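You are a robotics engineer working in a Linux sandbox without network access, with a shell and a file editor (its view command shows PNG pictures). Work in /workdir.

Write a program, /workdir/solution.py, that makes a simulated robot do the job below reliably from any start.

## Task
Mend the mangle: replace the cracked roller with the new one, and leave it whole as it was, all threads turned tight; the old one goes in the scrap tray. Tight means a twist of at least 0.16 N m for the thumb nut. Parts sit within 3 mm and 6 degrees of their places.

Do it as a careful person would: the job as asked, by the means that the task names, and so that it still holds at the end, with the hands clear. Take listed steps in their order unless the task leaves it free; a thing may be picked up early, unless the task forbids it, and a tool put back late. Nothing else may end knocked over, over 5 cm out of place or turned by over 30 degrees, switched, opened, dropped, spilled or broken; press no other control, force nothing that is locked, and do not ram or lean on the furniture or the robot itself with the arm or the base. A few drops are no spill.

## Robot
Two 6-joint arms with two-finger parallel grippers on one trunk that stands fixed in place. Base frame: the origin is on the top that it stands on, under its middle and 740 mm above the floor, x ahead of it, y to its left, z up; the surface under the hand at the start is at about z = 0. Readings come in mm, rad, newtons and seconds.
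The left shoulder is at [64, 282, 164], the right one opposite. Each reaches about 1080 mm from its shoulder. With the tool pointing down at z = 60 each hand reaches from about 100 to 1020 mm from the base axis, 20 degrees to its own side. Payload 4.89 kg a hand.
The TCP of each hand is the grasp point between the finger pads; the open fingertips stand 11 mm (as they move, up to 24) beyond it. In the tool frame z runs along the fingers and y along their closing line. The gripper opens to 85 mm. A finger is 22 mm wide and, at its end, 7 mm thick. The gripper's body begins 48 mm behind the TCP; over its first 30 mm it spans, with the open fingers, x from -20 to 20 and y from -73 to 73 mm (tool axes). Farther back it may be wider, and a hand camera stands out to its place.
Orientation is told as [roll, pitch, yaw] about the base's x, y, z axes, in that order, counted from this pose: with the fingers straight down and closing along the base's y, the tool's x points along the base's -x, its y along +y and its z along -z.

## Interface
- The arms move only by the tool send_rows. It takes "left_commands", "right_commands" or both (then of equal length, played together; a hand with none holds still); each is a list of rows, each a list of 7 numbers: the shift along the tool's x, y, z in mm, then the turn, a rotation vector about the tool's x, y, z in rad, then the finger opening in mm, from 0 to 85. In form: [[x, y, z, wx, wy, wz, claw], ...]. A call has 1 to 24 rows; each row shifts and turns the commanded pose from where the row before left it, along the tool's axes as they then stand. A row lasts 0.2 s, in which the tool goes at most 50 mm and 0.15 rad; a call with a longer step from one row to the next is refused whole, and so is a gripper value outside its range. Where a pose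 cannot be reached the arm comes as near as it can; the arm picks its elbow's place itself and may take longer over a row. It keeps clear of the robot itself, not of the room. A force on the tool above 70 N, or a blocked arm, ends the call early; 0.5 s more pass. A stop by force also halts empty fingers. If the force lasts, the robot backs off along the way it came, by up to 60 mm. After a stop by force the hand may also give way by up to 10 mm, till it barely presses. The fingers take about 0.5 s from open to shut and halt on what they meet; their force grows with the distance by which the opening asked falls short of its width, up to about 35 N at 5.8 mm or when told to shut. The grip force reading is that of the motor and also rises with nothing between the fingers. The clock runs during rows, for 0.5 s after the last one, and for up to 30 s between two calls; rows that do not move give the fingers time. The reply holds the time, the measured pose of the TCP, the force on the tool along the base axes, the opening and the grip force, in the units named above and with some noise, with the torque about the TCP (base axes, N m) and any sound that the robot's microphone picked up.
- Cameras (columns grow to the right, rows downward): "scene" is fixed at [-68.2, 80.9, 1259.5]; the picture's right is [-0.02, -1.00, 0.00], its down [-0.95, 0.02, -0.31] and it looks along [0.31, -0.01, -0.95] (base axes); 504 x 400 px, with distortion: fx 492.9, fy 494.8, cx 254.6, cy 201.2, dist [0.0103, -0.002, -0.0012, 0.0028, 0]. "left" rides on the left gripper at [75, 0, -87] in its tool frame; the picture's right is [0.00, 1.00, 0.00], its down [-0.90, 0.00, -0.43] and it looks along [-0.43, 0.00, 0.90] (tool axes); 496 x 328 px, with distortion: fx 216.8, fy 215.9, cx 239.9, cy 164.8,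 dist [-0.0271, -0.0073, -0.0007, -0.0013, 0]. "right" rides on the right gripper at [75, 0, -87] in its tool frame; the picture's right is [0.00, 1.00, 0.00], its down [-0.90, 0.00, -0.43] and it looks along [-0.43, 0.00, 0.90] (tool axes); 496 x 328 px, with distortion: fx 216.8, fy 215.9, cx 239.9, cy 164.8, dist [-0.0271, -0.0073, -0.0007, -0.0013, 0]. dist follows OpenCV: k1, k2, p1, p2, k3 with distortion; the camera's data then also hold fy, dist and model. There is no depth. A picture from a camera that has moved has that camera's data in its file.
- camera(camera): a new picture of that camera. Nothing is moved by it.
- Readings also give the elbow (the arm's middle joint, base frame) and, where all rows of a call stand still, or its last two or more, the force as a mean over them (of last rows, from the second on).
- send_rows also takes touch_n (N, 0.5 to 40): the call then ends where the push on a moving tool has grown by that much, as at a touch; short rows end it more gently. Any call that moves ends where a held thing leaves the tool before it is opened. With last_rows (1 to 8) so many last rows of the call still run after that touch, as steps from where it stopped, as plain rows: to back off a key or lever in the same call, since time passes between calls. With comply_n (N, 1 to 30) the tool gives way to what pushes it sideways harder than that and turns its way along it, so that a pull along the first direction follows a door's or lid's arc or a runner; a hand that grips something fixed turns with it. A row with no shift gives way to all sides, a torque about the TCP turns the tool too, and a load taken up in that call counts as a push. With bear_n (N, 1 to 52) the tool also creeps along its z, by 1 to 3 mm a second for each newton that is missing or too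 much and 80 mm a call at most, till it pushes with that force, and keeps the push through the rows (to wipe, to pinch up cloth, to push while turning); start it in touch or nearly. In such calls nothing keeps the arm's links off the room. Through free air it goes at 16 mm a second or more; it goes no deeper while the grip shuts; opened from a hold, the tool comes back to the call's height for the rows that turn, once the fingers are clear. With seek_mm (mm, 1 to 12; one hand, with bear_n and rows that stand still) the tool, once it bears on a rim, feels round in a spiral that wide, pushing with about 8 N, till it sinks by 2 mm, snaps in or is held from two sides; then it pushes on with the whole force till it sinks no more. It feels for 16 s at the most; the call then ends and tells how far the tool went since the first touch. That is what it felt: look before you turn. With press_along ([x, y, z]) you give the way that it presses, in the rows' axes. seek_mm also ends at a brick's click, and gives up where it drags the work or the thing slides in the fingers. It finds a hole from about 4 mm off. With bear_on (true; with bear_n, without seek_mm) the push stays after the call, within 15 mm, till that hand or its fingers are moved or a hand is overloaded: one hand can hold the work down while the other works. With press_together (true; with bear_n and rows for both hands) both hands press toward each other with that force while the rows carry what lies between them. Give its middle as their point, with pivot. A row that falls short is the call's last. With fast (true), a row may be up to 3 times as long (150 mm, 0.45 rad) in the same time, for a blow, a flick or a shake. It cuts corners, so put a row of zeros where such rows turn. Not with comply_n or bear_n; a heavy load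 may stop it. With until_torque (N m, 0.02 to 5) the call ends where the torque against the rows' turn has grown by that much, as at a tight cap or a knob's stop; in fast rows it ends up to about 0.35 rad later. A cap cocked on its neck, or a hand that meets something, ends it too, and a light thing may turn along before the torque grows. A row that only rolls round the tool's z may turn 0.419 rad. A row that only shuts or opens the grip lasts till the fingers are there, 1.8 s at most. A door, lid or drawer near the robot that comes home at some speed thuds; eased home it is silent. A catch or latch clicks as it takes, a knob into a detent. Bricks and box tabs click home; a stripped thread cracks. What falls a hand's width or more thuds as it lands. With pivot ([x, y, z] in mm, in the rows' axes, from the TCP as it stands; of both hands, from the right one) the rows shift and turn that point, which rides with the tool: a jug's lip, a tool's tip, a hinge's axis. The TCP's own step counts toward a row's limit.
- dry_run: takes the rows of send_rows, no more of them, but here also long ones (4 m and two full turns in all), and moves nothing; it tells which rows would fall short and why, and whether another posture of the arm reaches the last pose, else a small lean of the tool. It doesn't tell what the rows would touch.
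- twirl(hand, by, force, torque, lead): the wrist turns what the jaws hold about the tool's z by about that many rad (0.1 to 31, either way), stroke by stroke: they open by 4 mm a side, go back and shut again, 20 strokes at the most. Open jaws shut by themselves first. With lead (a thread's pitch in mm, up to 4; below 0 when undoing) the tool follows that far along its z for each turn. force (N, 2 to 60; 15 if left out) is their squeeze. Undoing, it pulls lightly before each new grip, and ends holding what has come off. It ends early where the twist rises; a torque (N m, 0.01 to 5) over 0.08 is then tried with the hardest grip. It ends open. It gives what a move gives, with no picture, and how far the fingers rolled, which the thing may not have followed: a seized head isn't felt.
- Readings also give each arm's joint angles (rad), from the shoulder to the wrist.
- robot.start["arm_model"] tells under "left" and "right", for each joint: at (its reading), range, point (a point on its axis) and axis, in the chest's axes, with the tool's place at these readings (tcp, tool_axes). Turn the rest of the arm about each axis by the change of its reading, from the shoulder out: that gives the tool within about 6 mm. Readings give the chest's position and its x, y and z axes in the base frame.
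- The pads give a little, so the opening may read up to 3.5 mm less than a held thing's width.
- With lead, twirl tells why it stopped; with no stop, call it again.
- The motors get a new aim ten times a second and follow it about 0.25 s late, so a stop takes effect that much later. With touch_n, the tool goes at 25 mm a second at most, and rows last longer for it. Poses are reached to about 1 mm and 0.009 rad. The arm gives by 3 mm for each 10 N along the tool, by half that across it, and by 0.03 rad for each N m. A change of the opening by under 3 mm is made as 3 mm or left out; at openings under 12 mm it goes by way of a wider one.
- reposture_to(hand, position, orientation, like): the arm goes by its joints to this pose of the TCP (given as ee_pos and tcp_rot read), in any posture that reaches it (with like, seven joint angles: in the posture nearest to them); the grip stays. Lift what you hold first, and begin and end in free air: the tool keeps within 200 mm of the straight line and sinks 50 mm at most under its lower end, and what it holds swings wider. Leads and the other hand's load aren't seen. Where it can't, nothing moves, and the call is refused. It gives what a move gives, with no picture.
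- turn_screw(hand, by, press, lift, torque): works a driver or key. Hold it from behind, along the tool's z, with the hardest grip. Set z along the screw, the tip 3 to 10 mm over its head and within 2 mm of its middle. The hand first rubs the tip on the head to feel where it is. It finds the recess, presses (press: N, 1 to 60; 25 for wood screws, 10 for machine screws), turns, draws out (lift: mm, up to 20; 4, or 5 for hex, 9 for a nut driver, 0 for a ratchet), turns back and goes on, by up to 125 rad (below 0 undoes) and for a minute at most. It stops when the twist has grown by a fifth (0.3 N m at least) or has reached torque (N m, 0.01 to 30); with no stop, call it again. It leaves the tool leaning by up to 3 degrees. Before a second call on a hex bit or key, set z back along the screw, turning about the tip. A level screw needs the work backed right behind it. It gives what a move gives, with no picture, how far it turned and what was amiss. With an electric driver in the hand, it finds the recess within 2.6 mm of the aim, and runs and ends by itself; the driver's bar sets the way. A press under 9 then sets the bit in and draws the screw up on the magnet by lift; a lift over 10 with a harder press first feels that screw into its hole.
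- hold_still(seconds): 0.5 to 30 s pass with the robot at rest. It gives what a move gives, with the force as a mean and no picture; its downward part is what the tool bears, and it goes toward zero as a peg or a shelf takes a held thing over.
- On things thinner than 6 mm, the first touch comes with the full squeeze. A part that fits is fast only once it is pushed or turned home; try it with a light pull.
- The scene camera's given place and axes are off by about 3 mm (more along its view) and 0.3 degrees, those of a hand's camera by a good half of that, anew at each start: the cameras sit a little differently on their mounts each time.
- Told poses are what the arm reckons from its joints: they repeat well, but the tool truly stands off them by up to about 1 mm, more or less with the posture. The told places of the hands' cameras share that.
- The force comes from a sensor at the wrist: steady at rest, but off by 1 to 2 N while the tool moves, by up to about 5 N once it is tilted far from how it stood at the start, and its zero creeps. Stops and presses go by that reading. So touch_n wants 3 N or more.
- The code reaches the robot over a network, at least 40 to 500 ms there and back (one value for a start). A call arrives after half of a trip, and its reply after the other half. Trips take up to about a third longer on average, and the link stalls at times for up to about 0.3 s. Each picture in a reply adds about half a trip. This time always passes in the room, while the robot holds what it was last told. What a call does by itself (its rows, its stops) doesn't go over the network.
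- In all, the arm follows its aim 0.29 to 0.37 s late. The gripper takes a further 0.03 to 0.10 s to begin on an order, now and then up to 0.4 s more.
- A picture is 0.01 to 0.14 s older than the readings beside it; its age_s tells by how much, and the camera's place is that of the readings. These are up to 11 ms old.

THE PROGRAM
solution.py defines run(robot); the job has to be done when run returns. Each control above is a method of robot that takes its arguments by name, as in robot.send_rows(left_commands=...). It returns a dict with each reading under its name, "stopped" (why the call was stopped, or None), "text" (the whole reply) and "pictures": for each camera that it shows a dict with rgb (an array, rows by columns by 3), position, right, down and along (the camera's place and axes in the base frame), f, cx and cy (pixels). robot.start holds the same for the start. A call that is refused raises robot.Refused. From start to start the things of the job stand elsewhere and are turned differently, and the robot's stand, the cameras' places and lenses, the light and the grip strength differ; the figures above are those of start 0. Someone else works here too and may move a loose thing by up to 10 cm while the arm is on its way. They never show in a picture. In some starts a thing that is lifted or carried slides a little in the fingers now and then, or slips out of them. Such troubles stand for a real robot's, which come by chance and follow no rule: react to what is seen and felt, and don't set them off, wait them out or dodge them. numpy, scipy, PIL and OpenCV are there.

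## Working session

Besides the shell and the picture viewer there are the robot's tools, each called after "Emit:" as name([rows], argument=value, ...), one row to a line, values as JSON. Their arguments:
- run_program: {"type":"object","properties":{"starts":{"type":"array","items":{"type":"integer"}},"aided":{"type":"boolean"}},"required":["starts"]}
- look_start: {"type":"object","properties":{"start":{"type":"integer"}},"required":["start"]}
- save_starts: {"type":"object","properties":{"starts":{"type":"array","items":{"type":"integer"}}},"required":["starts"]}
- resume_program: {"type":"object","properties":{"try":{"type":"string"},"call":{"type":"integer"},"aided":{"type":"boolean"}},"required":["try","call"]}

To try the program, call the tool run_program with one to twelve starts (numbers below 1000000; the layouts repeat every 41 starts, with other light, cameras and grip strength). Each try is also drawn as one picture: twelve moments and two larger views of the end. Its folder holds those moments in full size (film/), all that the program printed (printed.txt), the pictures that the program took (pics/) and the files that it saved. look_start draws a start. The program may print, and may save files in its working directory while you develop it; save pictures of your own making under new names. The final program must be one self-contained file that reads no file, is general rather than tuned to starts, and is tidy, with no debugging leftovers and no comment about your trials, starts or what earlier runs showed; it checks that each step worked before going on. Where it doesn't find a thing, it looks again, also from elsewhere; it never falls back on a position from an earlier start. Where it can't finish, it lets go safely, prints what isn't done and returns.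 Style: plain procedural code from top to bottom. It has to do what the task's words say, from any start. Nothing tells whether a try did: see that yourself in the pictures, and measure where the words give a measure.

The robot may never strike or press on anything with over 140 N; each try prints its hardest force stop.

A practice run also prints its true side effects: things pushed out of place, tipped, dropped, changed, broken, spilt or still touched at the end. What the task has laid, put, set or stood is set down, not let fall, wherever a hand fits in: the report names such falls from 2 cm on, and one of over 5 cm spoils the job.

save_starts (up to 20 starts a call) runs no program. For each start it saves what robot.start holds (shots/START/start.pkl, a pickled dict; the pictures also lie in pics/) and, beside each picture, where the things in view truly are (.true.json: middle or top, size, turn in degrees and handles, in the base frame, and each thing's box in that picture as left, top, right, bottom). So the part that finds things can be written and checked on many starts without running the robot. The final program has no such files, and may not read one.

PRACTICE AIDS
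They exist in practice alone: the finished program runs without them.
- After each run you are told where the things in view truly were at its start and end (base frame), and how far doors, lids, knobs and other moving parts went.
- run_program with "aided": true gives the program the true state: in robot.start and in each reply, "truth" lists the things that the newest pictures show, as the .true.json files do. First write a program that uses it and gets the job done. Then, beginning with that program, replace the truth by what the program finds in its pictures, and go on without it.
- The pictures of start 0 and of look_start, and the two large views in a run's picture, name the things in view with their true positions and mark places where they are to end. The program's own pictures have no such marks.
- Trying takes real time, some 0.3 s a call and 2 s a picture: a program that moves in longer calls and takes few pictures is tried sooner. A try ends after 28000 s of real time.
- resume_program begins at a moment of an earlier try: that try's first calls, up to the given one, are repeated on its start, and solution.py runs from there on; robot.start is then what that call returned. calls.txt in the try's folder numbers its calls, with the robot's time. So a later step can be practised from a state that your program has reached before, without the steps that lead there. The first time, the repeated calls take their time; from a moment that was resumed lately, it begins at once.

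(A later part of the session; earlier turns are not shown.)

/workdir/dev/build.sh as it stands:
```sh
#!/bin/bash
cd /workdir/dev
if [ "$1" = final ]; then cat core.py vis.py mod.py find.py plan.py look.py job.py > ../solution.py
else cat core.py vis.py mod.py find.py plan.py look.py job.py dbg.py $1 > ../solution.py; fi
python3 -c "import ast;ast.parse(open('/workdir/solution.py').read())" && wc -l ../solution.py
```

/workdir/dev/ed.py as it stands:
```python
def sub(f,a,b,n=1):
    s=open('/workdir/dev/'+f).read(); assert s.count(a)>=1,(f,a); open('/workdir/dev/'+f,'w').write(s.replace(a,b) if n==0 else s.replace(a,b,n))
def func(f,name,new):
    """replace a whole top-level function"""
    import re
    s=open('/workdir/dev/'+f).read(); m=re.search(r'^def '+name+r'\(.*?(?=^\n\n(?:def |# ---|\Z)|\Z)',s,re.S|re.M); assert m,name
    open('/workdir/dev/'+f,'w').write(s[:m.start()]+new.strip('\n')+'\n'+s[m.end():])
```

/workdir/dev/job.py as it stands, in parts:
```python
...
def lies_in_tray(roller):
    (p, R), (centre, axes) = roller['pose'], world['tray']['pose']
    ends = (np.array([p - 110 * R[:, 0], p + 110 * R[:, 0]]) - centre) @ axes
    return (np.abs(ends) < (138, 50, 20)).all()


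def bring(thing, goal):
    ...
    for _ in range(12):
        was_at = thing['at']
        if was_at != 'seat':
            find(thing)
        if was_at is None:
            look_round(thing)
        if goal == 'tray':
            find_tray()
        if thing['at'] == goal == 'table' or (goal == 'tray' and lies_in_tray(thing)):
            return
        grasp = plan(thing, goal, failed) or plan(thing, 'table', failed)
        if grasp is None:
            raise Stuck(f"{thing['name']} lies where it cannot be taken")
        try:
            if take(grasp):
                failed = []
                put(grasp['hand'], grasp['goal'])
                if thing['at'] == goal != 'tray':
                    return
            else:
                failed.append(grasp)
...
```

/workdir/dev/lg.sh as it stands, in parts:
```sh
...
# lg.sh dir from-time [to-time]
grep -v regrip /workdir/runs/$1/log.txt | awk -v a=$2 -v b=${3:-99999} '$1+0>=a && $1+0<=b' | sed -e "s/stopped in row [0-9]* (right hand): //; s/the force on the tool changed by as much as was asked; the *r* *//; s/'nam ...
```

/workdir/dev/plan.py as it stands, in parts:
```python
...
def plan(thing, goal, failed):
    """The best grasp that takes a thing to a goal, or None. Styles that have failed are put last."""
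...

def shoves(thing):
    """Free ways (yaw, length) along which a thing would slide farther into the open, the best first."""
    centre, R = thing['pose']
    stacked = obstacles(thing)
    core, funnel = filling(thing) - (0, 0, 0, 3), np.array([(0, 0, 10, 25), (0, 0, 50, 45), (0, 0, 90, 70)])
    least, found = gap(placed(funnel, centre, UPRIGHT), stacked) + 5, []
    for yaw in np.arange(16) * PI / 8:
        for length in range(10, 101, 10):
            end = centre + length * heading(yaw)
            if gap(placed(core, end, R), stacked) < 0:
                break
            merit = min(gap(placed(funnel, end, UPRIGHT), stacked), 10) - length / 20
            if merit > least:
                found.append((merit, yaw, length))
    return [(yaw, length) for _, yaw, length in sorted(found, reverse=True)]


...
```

```bash
cd /workdir/dev; python3 - <<'EOF'
exec(open('ed.py').read())
s=open('plan.py').read(); i=s.index('\n\ndef shoves'); open('old/push.py','w').write(s[i:]); open('plan.py','w').write(s[:i])
sub('job.py','''        if thing['at'] == goal == 'table' or (goal == 'tray' and lies_in_tray(thing)):
            return
        grasp = plan(thing, goal, failed) or plan(thing, 'table', failed)
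        if grasp is None:
''','''        in_tray = goal == 'tray' and lies_in_tray(thing)
        if thing['at'] == goal == 'table' or (in_tray and was_at == 'tray'):
            return
        grasp = plan(thing, goal, failed) or plan(thing, 'table', failed)
        if in_tray and (failed or grasp is None):
            return
        if grasp is None:
''')
EOF
tail -5 plan.py; ./build.sh
```

```text
            grasp['way'] = way_out(grasp, stacked)
            place = grasp['way'] and choose_place(hand, grasp, goal, places)
            if place and room - cost - place[0] > best_merit:
                best, best_merit = dict(grasp, goal=goal), room - cost - place[0]
    return best
1676 ../solution.py
```

Emit:
run_program(starts=[205,206,212,213,214,215,216,217,218,219,220,221], aided=true)

```text
start 205: the program ran to its end; ended at 902 s after 490 calls; force stops 0; side effects: none; picture: runs/025_start205/film.png
truly, at the start (base frame, mm): new roller middle [227.0, 237.0, 21.0], turned 23.0 degrees; bearing block middle [298.0, 150.0, 166.0], turned -90.0 degrees; bearing block middle [298.0, -50.0, 166.0], turned -90.0 degrees; yoke bar middle [297.0, 50.0, 201.0], turned -90.0 degrees; thumb nut middle [298.0, 187.0, 217.0], turned -90.0 degrees; thumb nut middle [298.0, -87.0, 217.0], turned -90.0 degrees; cracked roller middle [299.0, 50.0, 130.0], turned -90.0 degrees; scrap top [318.0, -295.0, 4.0], turned -90.0 degrees; cranked lower roller middle [298.0, 31.0, 84.0], turned to 0.0 degrees (shut 0.0, open 360.0); mangle leaflet middle [524.0, 450.0, 133.0], turned -86.0 degrees
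truly, at the end (base frame, mm): new roller middle [299.0, 50.0, 130.0], turned -90.0 degrees; bearing block middle [297.0, 150.0, 166.0], turned -90.0 degrees; bearing block middle [297.0, -50.0, 166.0], turned -90.0 degrees; yoke bar middle [298.0, 50.0, 201.0], turned -90.0 degrees; thumb nut middle [298.0, 187.0, 217.0], turned -85.0 degrees; thumb nut middle [298.0, -87.0, 217.0], turned -159.0 degrees; cracked roller middle [320.0, -299.0, 25.0], turned -178.0 degrees
truly, parts that move: cranked lower roller turns from 0 (shut) to 360 (open) degrees: 0 at the start, 0 to 0.4 on the way, 0.4 at the end
the right nut is tight at 0.47 N m
the left nut is tight at 0.53 N m
The mangle is mended.

start 206: the program ran to its end; ended at 1156 s after 577 calls; force stops 0; side effects: none; picture: runs/025_start206/film.png
truly, at the start (base frame, mm): new roller middle [398.0, 16.0, 21.0], turned 171.0 degrees; bearing block middle [348.0, -150.0, 166.0], turned -90.0 degrees; bearing block middle [348.0, -349.0, 166.0], turned -90.0 degrees; yoke bar middle [348.0, -251.0, 201.0], turned -90.0 degrees; thumb nut middle [348.0, -113.0, 217.0], turned -90.0 degrees; thumb nut middle [349.0, -387.0, 217.0], turned -90.0 degrees; cracked roller middle [348.0, -249.0, 130.0], turned -90.0 degrees; scrap top [369.0, -595.0, 4.0], turned -90.0 degrees; mangle leaflet middle [629.0, 49.0, 133.0], turned -90.0 degrees; roller cradle middle [358.0, 80.0, 13.0], turned 0.0 degrees; cranked lower roller middle [348.0, -269.0, 84.0], turned to -12.3 degrees (shut 0.0, open 360.0)
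truly, at the end (base frame, mm): new roller middle [349.0, -249.0, 130.0], turned -90.0 degrees; bearing block middle [348.0, -150.0, 166.0], turned -90.0 degrees; bearing block middle [349.0, -350.0, 166.0], turned -90.0 degrees; yoke bar middle [348.0, -249.0, 201.0], turned -90.0 degrees; thumb nut middle [348.0, -113.0, 217.0], turned 21.0 degrees; thumb nut middle [349.0, -387.0, 217.0], turned 66.0 degrees; cracked roller middle [372.0, -592.0, 25.0], turned -180.0 degrees; scrap top [369.0, -595.0, 4.0], turned -90.0 degrees
truly, parts that move: cranked lower roller turns from 0 (shut) to 360 (open) degrees: -12.3 at the start, -12.3 to -12.3 on the way, -12.3 at the end
the right nut is tight at 0.43 N m
DROPPED the left nut
DROPPED the left nut
the left nut is tight at 0.46 N m
The mangle is mended.

start 212: the program ran to its end; ended at 997 s after 496 calls; force stops 0; side effects: none; picture: runs/025_start212/film.png
truly, at the start (base frame, mm): new roller middle [447.0, 131.0, 21.0], turned 98.0 degrees; bearing block middle [348.0, 150.0, 166.0], turned -90.0 degrees; bearing block middle [348.0, -50.0, 166.0], turned -90.0 degrees; yoke bar middle [347.0, 50.0, 201.0], turned -90.0 degrees; thumb nut middle [348.0, 187.0, 217.0], turned -90.0 degrees; thumb nut middle [348.0, -87.0, 217.0], turned -90.0 degrees; cracked roller middle [349.0, 50.0, 130.0], turned -90.0 degrees; scrap top [368.0, -295.0, 4.0], turned -90.0 degrees; scrap tray middle [368.0, -295.0, 15.0], turned -90.0 degrees; cranked lower roller middle [348.0, 31.0, 84.0], turned to 0.0 degrees (shut 0.0, open 360.0)
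truly, at the end (base frame, mm): new roller middle [349.0, 50.0, 130.0], turned -90.0 degrees; bearing block middle [347.0, 150.0, 166.0], turned -90.0 degrees; bearing block middle [347.0, -50.0, 166.0], turned -90.0 degrees; yoke bar middle [347.0, 49.0, 201.0], turned -90.0 degrees; thumb nut middle [348.0, 187.0, 217.0], turned -114.0 degrees; thumb nut middle [348.0, -87.0, 217.0], turned 34.0 degrees; cracked roller middle [368.0, -297.0, 25.0], turned -179.0 degrees; scrap top [368.0, -295.0, 4.0], turned -90.0 degrees
truly, parts that move: cranked lower roller turns from 0 (shut) to 360 (open) degrees: 0 at the start, 0 to 0.4 on the way, 0.4 at the end
the right nut is tight at 0.48 N m
the left nut is tight at 0.47 N m
The mangle is mended.

start 213: the program ran to its end; ended at 957 s after 492 calls; force stops 0; side effects: none; picture: runs/025_start213/film.png
truly, at the start (base frame, mm): new roller middle [371.0, 235.0, 21.0], turned -174.0 degrees; bearing block middle [298.0, 100.0, 166.0], turned -90.0 degrees; bearing block middle [298.0, -100.0, 166.0], turned -90.0 degrees; yoke bar middle [297.0, 0.0, 201.0], turned -90.0 degrees; thumb nut middle [298.0, 137.0, 217.0], turned -90.0 degrees; thumb nut middle [298.0, -137.0, 217.0], turned -90.0 degrees; cracked roller middle [299.0, 0.0, 130.0], turned -90.0 degrees; scrap top [318.0, -345.0, 4.0], turned -90.0 degrees; cranked lower roller middle [298.0, -19.0, 84.0], turned to 0.0 degrees (shut 0.0, open 360.0)
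truly, at the end (base frame, mm): new roller middle [299.0, 0.0, 130.0], turned -90.0 degrees; bearing block middle [297.0, 100.0, 166.0], turned -90.0 degrees; bearing block middle [297.0, -100.0, 166.0], turned -90.0 degrees; yoke bar middle [298.0, 0.0, 201.0], turned -90.0 degrees; thumb nut middle [298.0, 137.0, 217.0], turned 100.0 degrees; thumb nut middle [298.0, -137.0, 217.0], turned -146.0 degrees; cracked roller middle [323.0, -349.0, 25.0], turned -180.0 degrees; scrap top [318.0, -345.0, 4.0], turned -90.0 degrees
truly, parts that move: cranked lower roller turns from 0 (shut) to 360 (open) degrees: 0 at the start, 0 to 0.3 on the way, 0.3 at the end
the right nut is tight at 0.47 N m
the left nut is tight at 0.54 N m
The mangle is mended.

start 214: the program ran to its end; ended at 956 s after 481 calls; force stops 0; side effects: none; picture: runs/025_start214/film.png
truly, at the start (base frame, mm): new roller middle [209.0, 173.0, 21.0], turned 87.0 degrees; bearing block middle [298.0, 150.0, 166.0], turned -90.0 degrees; bearing block middle [298.0, -50.0, 166.0], turned -90.0 degrees; yoke bar middle [297.0, 50.0, 201.0], turned -90.0 degrees; thumb nut middle [298.0, 187.0, 217.0], turned -90.0 degrees; thumb nut middle [298.0, -87.0, 217.0], turned -90.0 degrees; cracked roller middle [299.0, 50.0, 130.0], turned -90.0 degrees; scrap top [318.0, -295.0, 4.0], turned -90.0 degrees; cranked lower roller middle [298.0, 31.0, 84.0], turned to 0.0 degrees (shut 0.0, open 360.0)
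truly, at the end (base frame, mm): new roller middle [299.0, 50.0, 130.0], turned -90.0 degrees; bearing block middle [297.0, 150.0, 166.0], turned -90.0 degrees; bearing block middle [297.0, -50.0, 166.0], turned -90.0 degrees; yoke bar middle [298.0, 51.0, 201.0], turned -90.0 degrees; thumb nut middle [298.0, 187.0, 217.0], turned 66.0 degrees; thumb nut middle [298.0, -87.0, 217.0], turned 42.0 degrees; cracked roller middle [320.0, -300.0, 25.0], turned -180.0 degrees
truly, parts that move: cranked lower roller turns from 0 (shut) to 360 (open) degrees: 0 at the start, 0 to 0.4 on the way, 0.4 at the end
the right nut is tight at 0.45 N m
the left nut is tight at 0.46 N m
The mangle is mended.

start 215: the program ran to its end; ended at 1040 s after 482 calls; force stops 0; side effects: none; picture: runs/025_start215/film.png
truly, at the start (base frame, mm): new roller middle [355.0, 255.0, 36.0], turned 6.0 degrees; bearing block middle [298.0, 50.0, 166.0], turned -90.0 degrees; bearing block middle [298.0, -150.0, 166.0], turned -90.0 degrees; yoke bar middle [298.0, -50.0, 201.0], turned -90.0 degrees; thumb nut middle [298.0, 87.0, 217.0], turned -90.0 degrees; thumb nut middle [298.0, -187.0, 217.0], turned -90.0 degrees; cracked roller middle [298.0, -50.0, 130.0], turned -90.0 degrees; scrap top [318.0, -395.0, 4.0], turned -90.0 degrees; cranked lower roller middle [298.0, -69.0, 84.0], turned to 0.0 degrees (shut 0.0, open 360.0); mangle leaflet middle [630.0, 307.0, 133.0], turned -92.0 degrees
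truly, at the end (base frame, mm): new roller middle [299.0, -51.0, 130.0], turned -90.0 degrees; bearing block middle [297.0, 50.0, 166.0], turned -90.0 degrees; bearing block middle [297.0, -149.0, 166.0], turned -90.0 degrees; yoke bar middle [298.0, -50.0, 201.0], turned -90.0 degrees; thumb nut middle [298.0, 87.0, 217.0], turned -83.0 degrees; thumb nut middle [298.0, -187.0, 217.0], turned 67.0 degrees; cracked roller middle [320.0, -400.0, 25.0], turned 180.0 degrees; scrap top [318.0, -395.0, 4.0], turned -90.0 degrees
truly, parts that move: cranked lower roller turns from 0 (shut) to 360 (open) degrees: 0 at the start, -0.3 to 0 on the way, -0.3 at the end
the right nut is tight at 0.54 N m
the left nut is tight at 0.60 N m
The mangle is mended.

start 216: the program ran to its end; ended at 942 s after 474 calls; force stops 0; side effects: none; picture: runs/025_start216/film.png
truly, at the start (base frame, mm): new roller middle [284.0, 322.0, 21.0], turned -171.0 degrees; bearing block middle [348.0, 150.0, 166.0], turned -90.0 degrees; bearing block middle [348.0, -50.0, 166.0], turned -90.0 degrees; yoke bar middle [347.0, 50.0, 201.0], turned -90.0 degrees; thumb nut middle [348.0, 187.0, 217.0], turned -90.0 degrees; thumb nut middle [348.0, -87.0, 217.0], turned -90.0 degrees; cracked roller middle [349.0, 50.0, 130.0], turned -90.0 degrees; scrap top [368.0, -295.0, 4.0], turned -90.0 degrees; mangle leaflet middle [589.0, 316.0, 133.0], turned -79.0 degrees; cranked lower roller middle [348.0, 31.0, 84.0], turned to 0.0 degrees (shut 0.0, open 360.0)
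truly, at the end (base frame, mm): new roller middle [347.0, 50.0, 130.0], turned -90.0 degrees; bearing block middle [347.0, 150.0, 166.0], turned -90.0 degrees; bearing block middle [347.0, -50.0, 166.0], turned -90.0 degrees; yoke bar middle [349.0, 51.0, 201.0], turned -90.0 degrees; thumb nut middle [348.0, 187.0, 217.0], turned -156.0 degrees; thumb nut middle [348.0, -87.0, 217.0], turned -114.0 degrees; cracked roller middle [369.0, -299.0, 25.0], turned 179.0 degrees; scrap top [368.0, -295.0, 4.0], turned -90.0 degrees
truly, parts that move: cranked lower roller turns from 0 (shut) to 360 (open) degrees: 0 at the start, 0 to 0.6 on the way, 0.6 at the end
the right nut is tight at 0.45 N m
the left nut is tight at 0.60 N m
The mangle is mended.

start 217: the program ran to its end; ended at 978 s after 501 calls; force stops 0; side effects: none; picture: runs/025_start217/film.png
truly, at the start (base frame, mm): new roller middle [370.0, 371.0, 21.0], turned 2.0 degrees; bearing block middle [348.0, 50.0, 166.0], turned -90.0 degrees; bearing block middle [348.0, -150.0, 166.0], turned -90.0 degrees; yoke bar middle [347.0, -50.0, 201.0], turned -90.0 degrees; thumb nut middle [348.0, 87.0, 217.0], turned -90.0 degrees; thumb nut middle [348.0, -187.0, 217.0], turned -90.0 degrees; cracked roller middle [349.0, -50.0, 130.0], turned -90.0 degrees; scrap top [368.0, -395.0, 4.0], turned -90.0 degrees; cranked lower roller middle [348.0, -69.0, 84.0], turned to 0.0 degrees (shut 0.0, open 360.0)
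truly, at the end (base frame, mm): new roller middle [347.0, -50.0, 130.0], turned -90.0 degrees; bearing block middle [349.0, 50.0, 166.0], turned -90.0 degrees; bearing block middle [349.0, -149.0, 166.0], turned -90.0 degrees; yoke bar middle [348.0, -49.0, 201.0], turned -90.0 degrees; thumb nut middle [348.0, 87.0, 217.0], turned 54.0 degrees; thumb nut middle [348.0, -187.0, 217.0], turned 66.0 degrees; cracked roller middle [368.0, -401.0, 25.0], turned 0.0 degrees; scrap top [368.0, -395.0, 4.0], turned -90.0 degrees
truly, parts that move: cranked lower roller turns from 0 (shut) to 360 (open) degrees: 0 at the start, -0.8 to 0 on the way, -0.8 at the end
the right nut is tight at 0.54 N m
the left nut is tight at 0.43 N m
The mangle is mended.

start 218: the program ran to its end; ended at 1006 s after 481 calls; force stops 0; side effects: none; picture: runs/025_start218/film.png
truly, at the start (base frame, mm): new roller middle [283.0, 329.0, 36.0], turned -13.0 degrees; bearing block middle [348.0, 150.0, 166.0], turned -90.0 degrees; bearing block middle [348.0, -50.0, 166.0], turned -90.0 degrees; yoke bar middle [348.0, 50.0, 201.0], turned -90.0 degrees; thumb nut middle [348.0, 187.0, 217.0], turned -90.0 degrees; thumb nut middle [348.0, -87.0, 217.0], turned -90.0 degrees; cracked roller middle [348.0, 50.0, 130.0], turned -90.0 degrees; scrap top [368.0, -295.0, 4.0], turned -90.0 degrees; cranked lower roller middle [348.0, 31.0, 84.0], turned to 0.0 degrees (shut 0.0, open 360.0)
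truly, at the end (base frame, mm): new roller middle [349.0, 50.0, 130.0], turned 90.0 degrees; bearing block middle [348.0, 150.0, 166.0], turned -90.0 degrees; bearing block middle [349.0, -50.0, 166.0], turned -90.0 degrees; yoke bar middle [348.0, 51.0, 201.0], turned -90.0 degrees; thumb nut middle [348.0, 187.0, 217.0], turned -114.0 degrees; thumb nut middle [348.0, -87.0, 217.0], turned -83.0 degrees; cracked roller middle [372.0, -302.0, 25.0], turned -179.0 degrees; scrap top [368.0, -295.0, 4.0], turned -90.0 degrees
truly, parts that move: cranked lower roller turns from 0 (shut) to 360 (open) degrees: 0 at the start, -0.1 to 0.2 on the way, -0.1 at the end
the right nut is tight at 0.63 N m
the left nut is tight at 0.45 N m
The mangle is mended.

start 219: the program ran to its end; ended at 1042 s after 504 calls; force stops 0; side effects: none; picture: runs/025_start219/film.png
truly, at the start (base frame, mm): new roller middle [232.0, 152.0, 21.0], turned 5.0 degrees; bearing block middle [298.0, 50.0, 166.0], turned -90.0 degrees; bearing block middle [298.0, -150.0, 166.0], turned -90.0 degrees; yoke bar middle [297.0, -50.0, 201.0], turned -90.0 degrees; thumb nut middle [298.0, 87.0, 217.0], turned -90.0 degrees; thumb nut middle [298.0, -187.0, 217.0], turned -90.0 degrees; cracked roller middle [299.0, -50.0, 130.0], turned -90.0 degrees; scrap top [318.0, -395.0, 4.0], turned -90.0 degrees; mangle leaflet middle [540.0, 202.0, 133.0], turned -93.0 degrees; cranked lower roller middle [298.0, -69.0, 84.0], turned to 0.0 degrees (shut 0.0, open 360.0); roller cradle middle [308.0, 280.0, 13.0], turned 0.0 degrees
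truly, at the end (base frame, mm): new roller middle [299.0, -49.0, 130.0], turned -90.0 degrees; bearing block middle [298.0, 49.0, 166.0], turned -90.0 degrees; bearing block middle [297.0, -149.0, 166.0], turned -90.0 degrees; yoke bar middle [298.0, -51.0, 201.0], turned -90.0 degrees; thumb nut middle [298.0, 87.0, 217.0], turned -24.0 degrees; thumb nut middle [298.0, -187.0, 217.0], turned 66.0 degrees; cracked roller middle [321.0, -389.0, 25.0], turned 0.0 degrees; scrap top [318.0, -395.0, 4.0], turned -90.0 degrees
truly, parts that move: cranked lower roller turns from 0 (shut) to 360 (open) degrees: 0 at the start, -0.1 to 0 on the way, -0 at the end
the right nut is tight at 0.61 N m
the left nut is tight at 0.59 N m
The mangle is mended.

start 220: the program ran to its end; ended at 1159 s after 614 calls; force stops 0; side effects: none; picture: runs/025_start220/film.png
truly, at the start (base frame, mm): new roller middle [204.0, 167.0, 21.0], turned -127.0 degrees; bearing block middle [298.0, 100.0, 166.0], turned -90.0 degrees; bearing block middle [298.0, -100.0, 166.0], turned -90.0 degrees; yoke bar middle [297.0, 0.0, 201.0], turned -90.0 degrees; thumb nut middle [298.0, 137.0, 217.0], turned -90.0 degrees; thumb nut middle [298.0, -137.0, 217.0], turned -90.0 degrees; cracked roller middle [299.0, 0.0, 130.0], turned -90.0 degrees; scrap top [318.0, -345.0, 4.0], turned -90.0 degrees; cranked lower roller middle [298.0, -19.0, 84.0], turned to 0.0 degrees (shut 0.0, open 360.0)
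truly, at the end (base frame, mm): new roller middle [299.0, 1.0, 130.0], turned -90.0 degrees; bearing block middle [297.0, 100.0, 166.0], turned -90.0 degrees; bearing block middle [297.0, -99.0, 166.0], turned -90.0 degrees; yoke bar middle [298.0, 1.0, 201.0], turned -90.0 degrees; thumb nut middle [298.0, 137.0, 217.0], turned 21.0 degrees; thumb nut middle [298.0, -137.0, 217.0], turned 66.0 degrees; cracked roller middle [319.0, -348.0, 25.0], turned -180.0 degrees; scrap top [318.0, -345.0, 4.0], turned -90.0 degrees
truly, parts that move: cranked lower roller turns from 0 (shut) to 360 (open) degrees: 0 at the start, 0 to 0.4 on the way, 0.4 at the end
DROPPED the left nut
the right nut is tight at 0.48 N m
DROPPED the left nut
the left nut is tight at 0.43 N m
The mangle is mended.

start 221: the program ran to its end; ended at 904 s after 469 calls; force stops 0; side effects: none; picture: runs/025_start221/film.png
truly, at the start (base frame, mm): new roller middle [512.0, 250.0, 21.0], turned 106.0 degrees; bearing block middle [348.0, 150.0, 166.0], turned -90.0 degrees; bearing block middle [348.0, -50.0, 166.0], turned -90.0 degrees; yoke bar middle [348.0, 50.0, 201.0], turned -90.0 degrees; thumb nut middle [348.0, 187.0, 217.0], turned -90.0 degrees; thumb nut middle [348.0, -87.0, 217.0], turned -90.0 degrees; cracked roller middle [348.0, 50.0, 130.0], turned -90.0 degrees; scrap top [368.0, -295.0, 4.0], turned -90.0 degrees; cranked lower roller middle [348.0, 31.0, 84.0], turned to 0.0 degrees (shut 0.0, open 360.0)
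truly, at the end (base frame, mm): new roller middle [348.0, 51.0, 130.0], turned -90.0 degrees; bearing block middle [349.0, 149.0, 166.0], turned -90.0 degrees; bearing block middle [347.0, -51.0, 166.0], turned -90.0 degrees; yoke bar middle [348.0, 51.0, 201.0], turned -90.0 degrees; thumb nut middle [348.0, 187.0, 217.0], turned -79.0 degrees; thumb nut middle [348.0, -87.0, 217.0], turned -84.0 degrees; cracked roller middle [368.0, -297.0, 25.0], turned -179.0 degrees; scrap top [368.0, -295.0, 4.0], turned -90.0 degrees
truly, parts that move: cranked lower roller turns from 0 (shut) to 360 (open) degrees: 0 at the start, 0 to 0.2 on the way, 0.2 at the end
the right nut is tight at 0.45 N m
the left nut is tight at 0.53 N m
The mangle is mended.
```

```bash
cd /workdir/dev; mkdir -p old/v22; cp core.py vis.py mod.py find.py plan.py look.py job.py dbg.py sab.py old/v22/; cd ../runs; grep -E "take p[0-9]+ False|fit_in False|lay_down False|seek_mm|-> None|STOP \{\}|heard|route .* None|NONE|touch_n': (7|25|10|12)" 02[45]_*/log.txt | grep -v "024_start206.*route" | sed -e 's,/log.txt,,; s/stopped in row [0-9]* (right hand): //; s/the force on the tool changed by as much as was asked; the//; s/  */ /g' | cut -c1-170
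```

```text
024_start200:456 DROPPED the left block r [432.5, 12.5, 264.6] [-0.003, -0.007, 3.054] F[-0.7, 0.0, 0.3] T[0.0, -0.11, -0.01] op 0.0 heard: thud
024_start200:888 STOP {'bear_n': 10, 'seek_mm': 4} it sank and bears again, or is held from two sides; the com r [298.0, -136.6, 243.7] [0.004, 0.002, -0.004] F[-0.2, 0.6
024_start201:463 plan the new roller seat NONE 0.1s
024_start201:619 STOP {'touch_n': 7} r [559.8, 167.1, 36.5] [0.003, 0.007, 1.58] F[-1.2, -1.0, 2.7] T[0.11, -0.03, 0.02] op 48.4 
024_start201:620 take p25 False [560.2 166.8 8. ] yaw 90.2 z [0. 0. 1.] | err [ 0.2 -1.2 0. ] tyaw -90.0 tilt 0 r [560.4, 166.2, 70.5] [-0.002, 0.007, 1.578] F[-0.9, -0.7
024_start204:620 STOP {'bear_n': 10, 'seek_mm': 4} it sank and bears again, or is held from two sides; the com r [348.2, 49.0, 218.8] [0.0, -0.011, 1.573] F[0.2, -3.0, 1.
024_start206:179 lay_down False [ 350. -472.5 8. ] [-1.4 0.5 59.7]
024_start206:340 DROPPED the yoke r [519.1, -344.9, 291.7] [0.0, 0.0, 1.567] F[1.2, 0.0, -0.5] T[-0.01, 0.13, 0.01] op 0.0 heard: thud
024_start206:711 plan the yoke seat NONE 0.0s
024_start206:845 plan the right nut seat NONE 0.0s
024_start207:548 DROPPED the new roller l [441.4, 189.5, 289.6] [0.002, 0.004, -0.113] F[-0.2, -0.3, -1.0] T[0.04, -0.01, 0.02] op 0.0 heard: thud
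024_start207:730 plan the left block seat NONE 0.0s
024_start207:785 plan the left block seat NONE 0.0s
024_start207:863 STOP {'bear_n': 10, 'seek_mm': 4} it sank and bears again, or is held from two sides; the com r [350.3, 96.8, 201.1] [0.03, 0.0, 1.56] F[-1.4, 0.2, 5.5] 
024_start207:944 STOP {'bear_n': 10, 'seek_mm': 4} it sank and bears again, or is held from two sides; the com r [348.8, -136.8, 243.1] [-0.01, 0.005, -0.037] F[-1.6, 0.5
024_start208:698 take p26 False [ 411.4 -199.9 8. ] yaw 180.0 z [0. 0. 1.] | err [-0.6 0.1 0. ] tyaw -114.0 tilt 0 r [411.5, -200.5, 72.0] [0.0, -0.003, 3.142] F[-1.2, -0
024_start209:328 DROPPED the yoke r [560.6, 69.1, 81.2] [0.002, -0.002, 1.576] F[0.1, 0.1, 0.8] T[-0.02, -0.01, 0.0] op 0.0 heard: thud
024_start209:517 take p20 False [330.4 319.1 21.5] yaw 120.6 z [0. 0. 1.] | err [-66.6 75.1 0.5] tyaw 122.0 tilt 10 r [331.6, 336.9, 73.4] [-0.201, -0.007, -1.035] F[-0.1
024_start210:739 STOP {'bear_n': 10, 'seek_mm': 4} it sank and bears again, or is held from two sides; the com r [248.1, 148.2, 219.5] [-0.011, 0.004, 1.573] F[-0.5, -1.2
024_start211:594 STOP {'bear_n': 10, 'seek_mm': 4} stopped in row 2 (left hand): it sank and bears again, or is held from two sides; the comm l [347.9, 35.8, 138.1] [0.00
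024_start211:751 STOP {'bear_n': 10, 'seek_mm': 4} it sank and bears again, or is held from two sides; the com r [348.2, 49.3, 218.6] [-0.009, 0.0, 1.572] F[-0.4, -1.1, 1
025_start206:530 take p14 False [397.5 16.7 21. ] yaw 170.7 z [0. 0. 1.] | err [52.5 26.7 0. ] tyaw -152.0 tilt 114 l [381.8, 8.3, 73.0] [0.201, 0.002, -0.164] F[1.1, -0.
025_start206:948 plan the left nut seat NONE 0.0s
025_start212:654 STOP {'bear_n': 10, 'seek_mm': 4} it sank and bears again, or is held from two sides; the com r [347.3, 50.3, 218.9] [-0.017, -0.032, 1.555] F[0.5, -0.8,
025_start212:679 take p26 False [ 230.4 -148.7 8. ] yaw -0.0 z [0. 0. 1.] | err [-0.6 0.3 0. ] tyaw 39.0 tilt 0 r [230.2, -147.5, 72.1] [0.0, -0.002, 0.007] F[0.8, -0.3, 
025_start214:529 STOP {'bear_n': 10, 'seek_mm': 4} it sank and bears again, or is held from two sides; the com r [298.1, 32.7, 142.8] [-0.005, 0.01, 1.578] F[-0.3, -1.6, 
025_start216:648 STOP {'bear_n': 10, 'seek_mm': 4} it sank and bears again, or is held from two sides; the com r [348.6, 53.3, 218.2] [-0.011, 0.052, 1.569] F[0.6, 1.0, 5
025_start217:512 route right [330.9 370.7 74. ] [347.7 -49.9 205. ] None 0.8s
025_start217:680 take p25 False [ 470.3 -247.5 8. ] yaw 0.0 z [0. 0. 1.] | err [-0.7 0.5 0. ] tyaw 69.0 tilt 0 r [470.1, -247.6, 71.7] [0.002, 0.0, 0.002] F[0.5, -1.9, -0
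025_start218:700 STOP {'bear_n': 10, 'seek_mm': 4} it sank and bears again, or is held from two sides; the com r [347.3, 50.1, 217.6] [-0.002, -0.047, 1.576] F[-0.4, -0.5
025_start219:403 route right [298.5 50.1 227.5] [260. 405.5 91.6] None 0.7s
025_start219:855 take p28 False [ 441. -104. 8.] yaw 180.0 z [0. 0. 1.] | err [ 20. -64. 0.] tyaw -111.0 tilt 0 r [440.9, -103.7, 71.2] [-0.007, -0.004, 0.002] F[0.3, 0.5
025_start220:299 DROPPED the left nut r [392.9, 93.8, 290.8] [-0.003, 0.0, 2.1] F[0.2, 0.1, -0.4] T[-0.03, 0.04, -0.01] op 0.0 heard: thud
025_start220:310 sight p7 x1 the left nut [392.9 93.8 10. ] -> None {'name': 'thumb nut', 'centre': [410.0, -197.0, 8.0], 'size': [30.0, 30.0, 16.0], 'yaw': -113.0, 'tilt
025_start220:653 STOP {'bear_n': 10, 'seek_mm': 4} it sank and bears again, or is held from two sides; the com r [298.3, -0.9, 218.5] [-0.002, -0.005, 1.578] F[0.8, -1.5,
025_start220:811 plan the left nut seat NONE 0.0s
025_start220:856 take p40 False [ 439.6 -167.6 8. ] yaw 180.0 z [0. 0. 1.] | err [ 38.6 -48.6 0. ] tyaw 65.0 tilt 0 r [439.4, -167.0, 71.5] [0.0, 0.006, -1.574] F[1.4, 0.
025_start220:880 plan the left nut seat NONE 0.0s
025_start220:922 plan the left nut seat NONE 0.0s
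025_start220:974 plan the left nut seat NONE 0.0s
025_start221:618 STOP {'bear_n': 10, 'seek_mm': 4} it sank and bears again, or is held from two sides; the com r [347.9, 49.5, 218.2] [-0.007, 0.002, 1.576] F[-0.8, -0.5,
```

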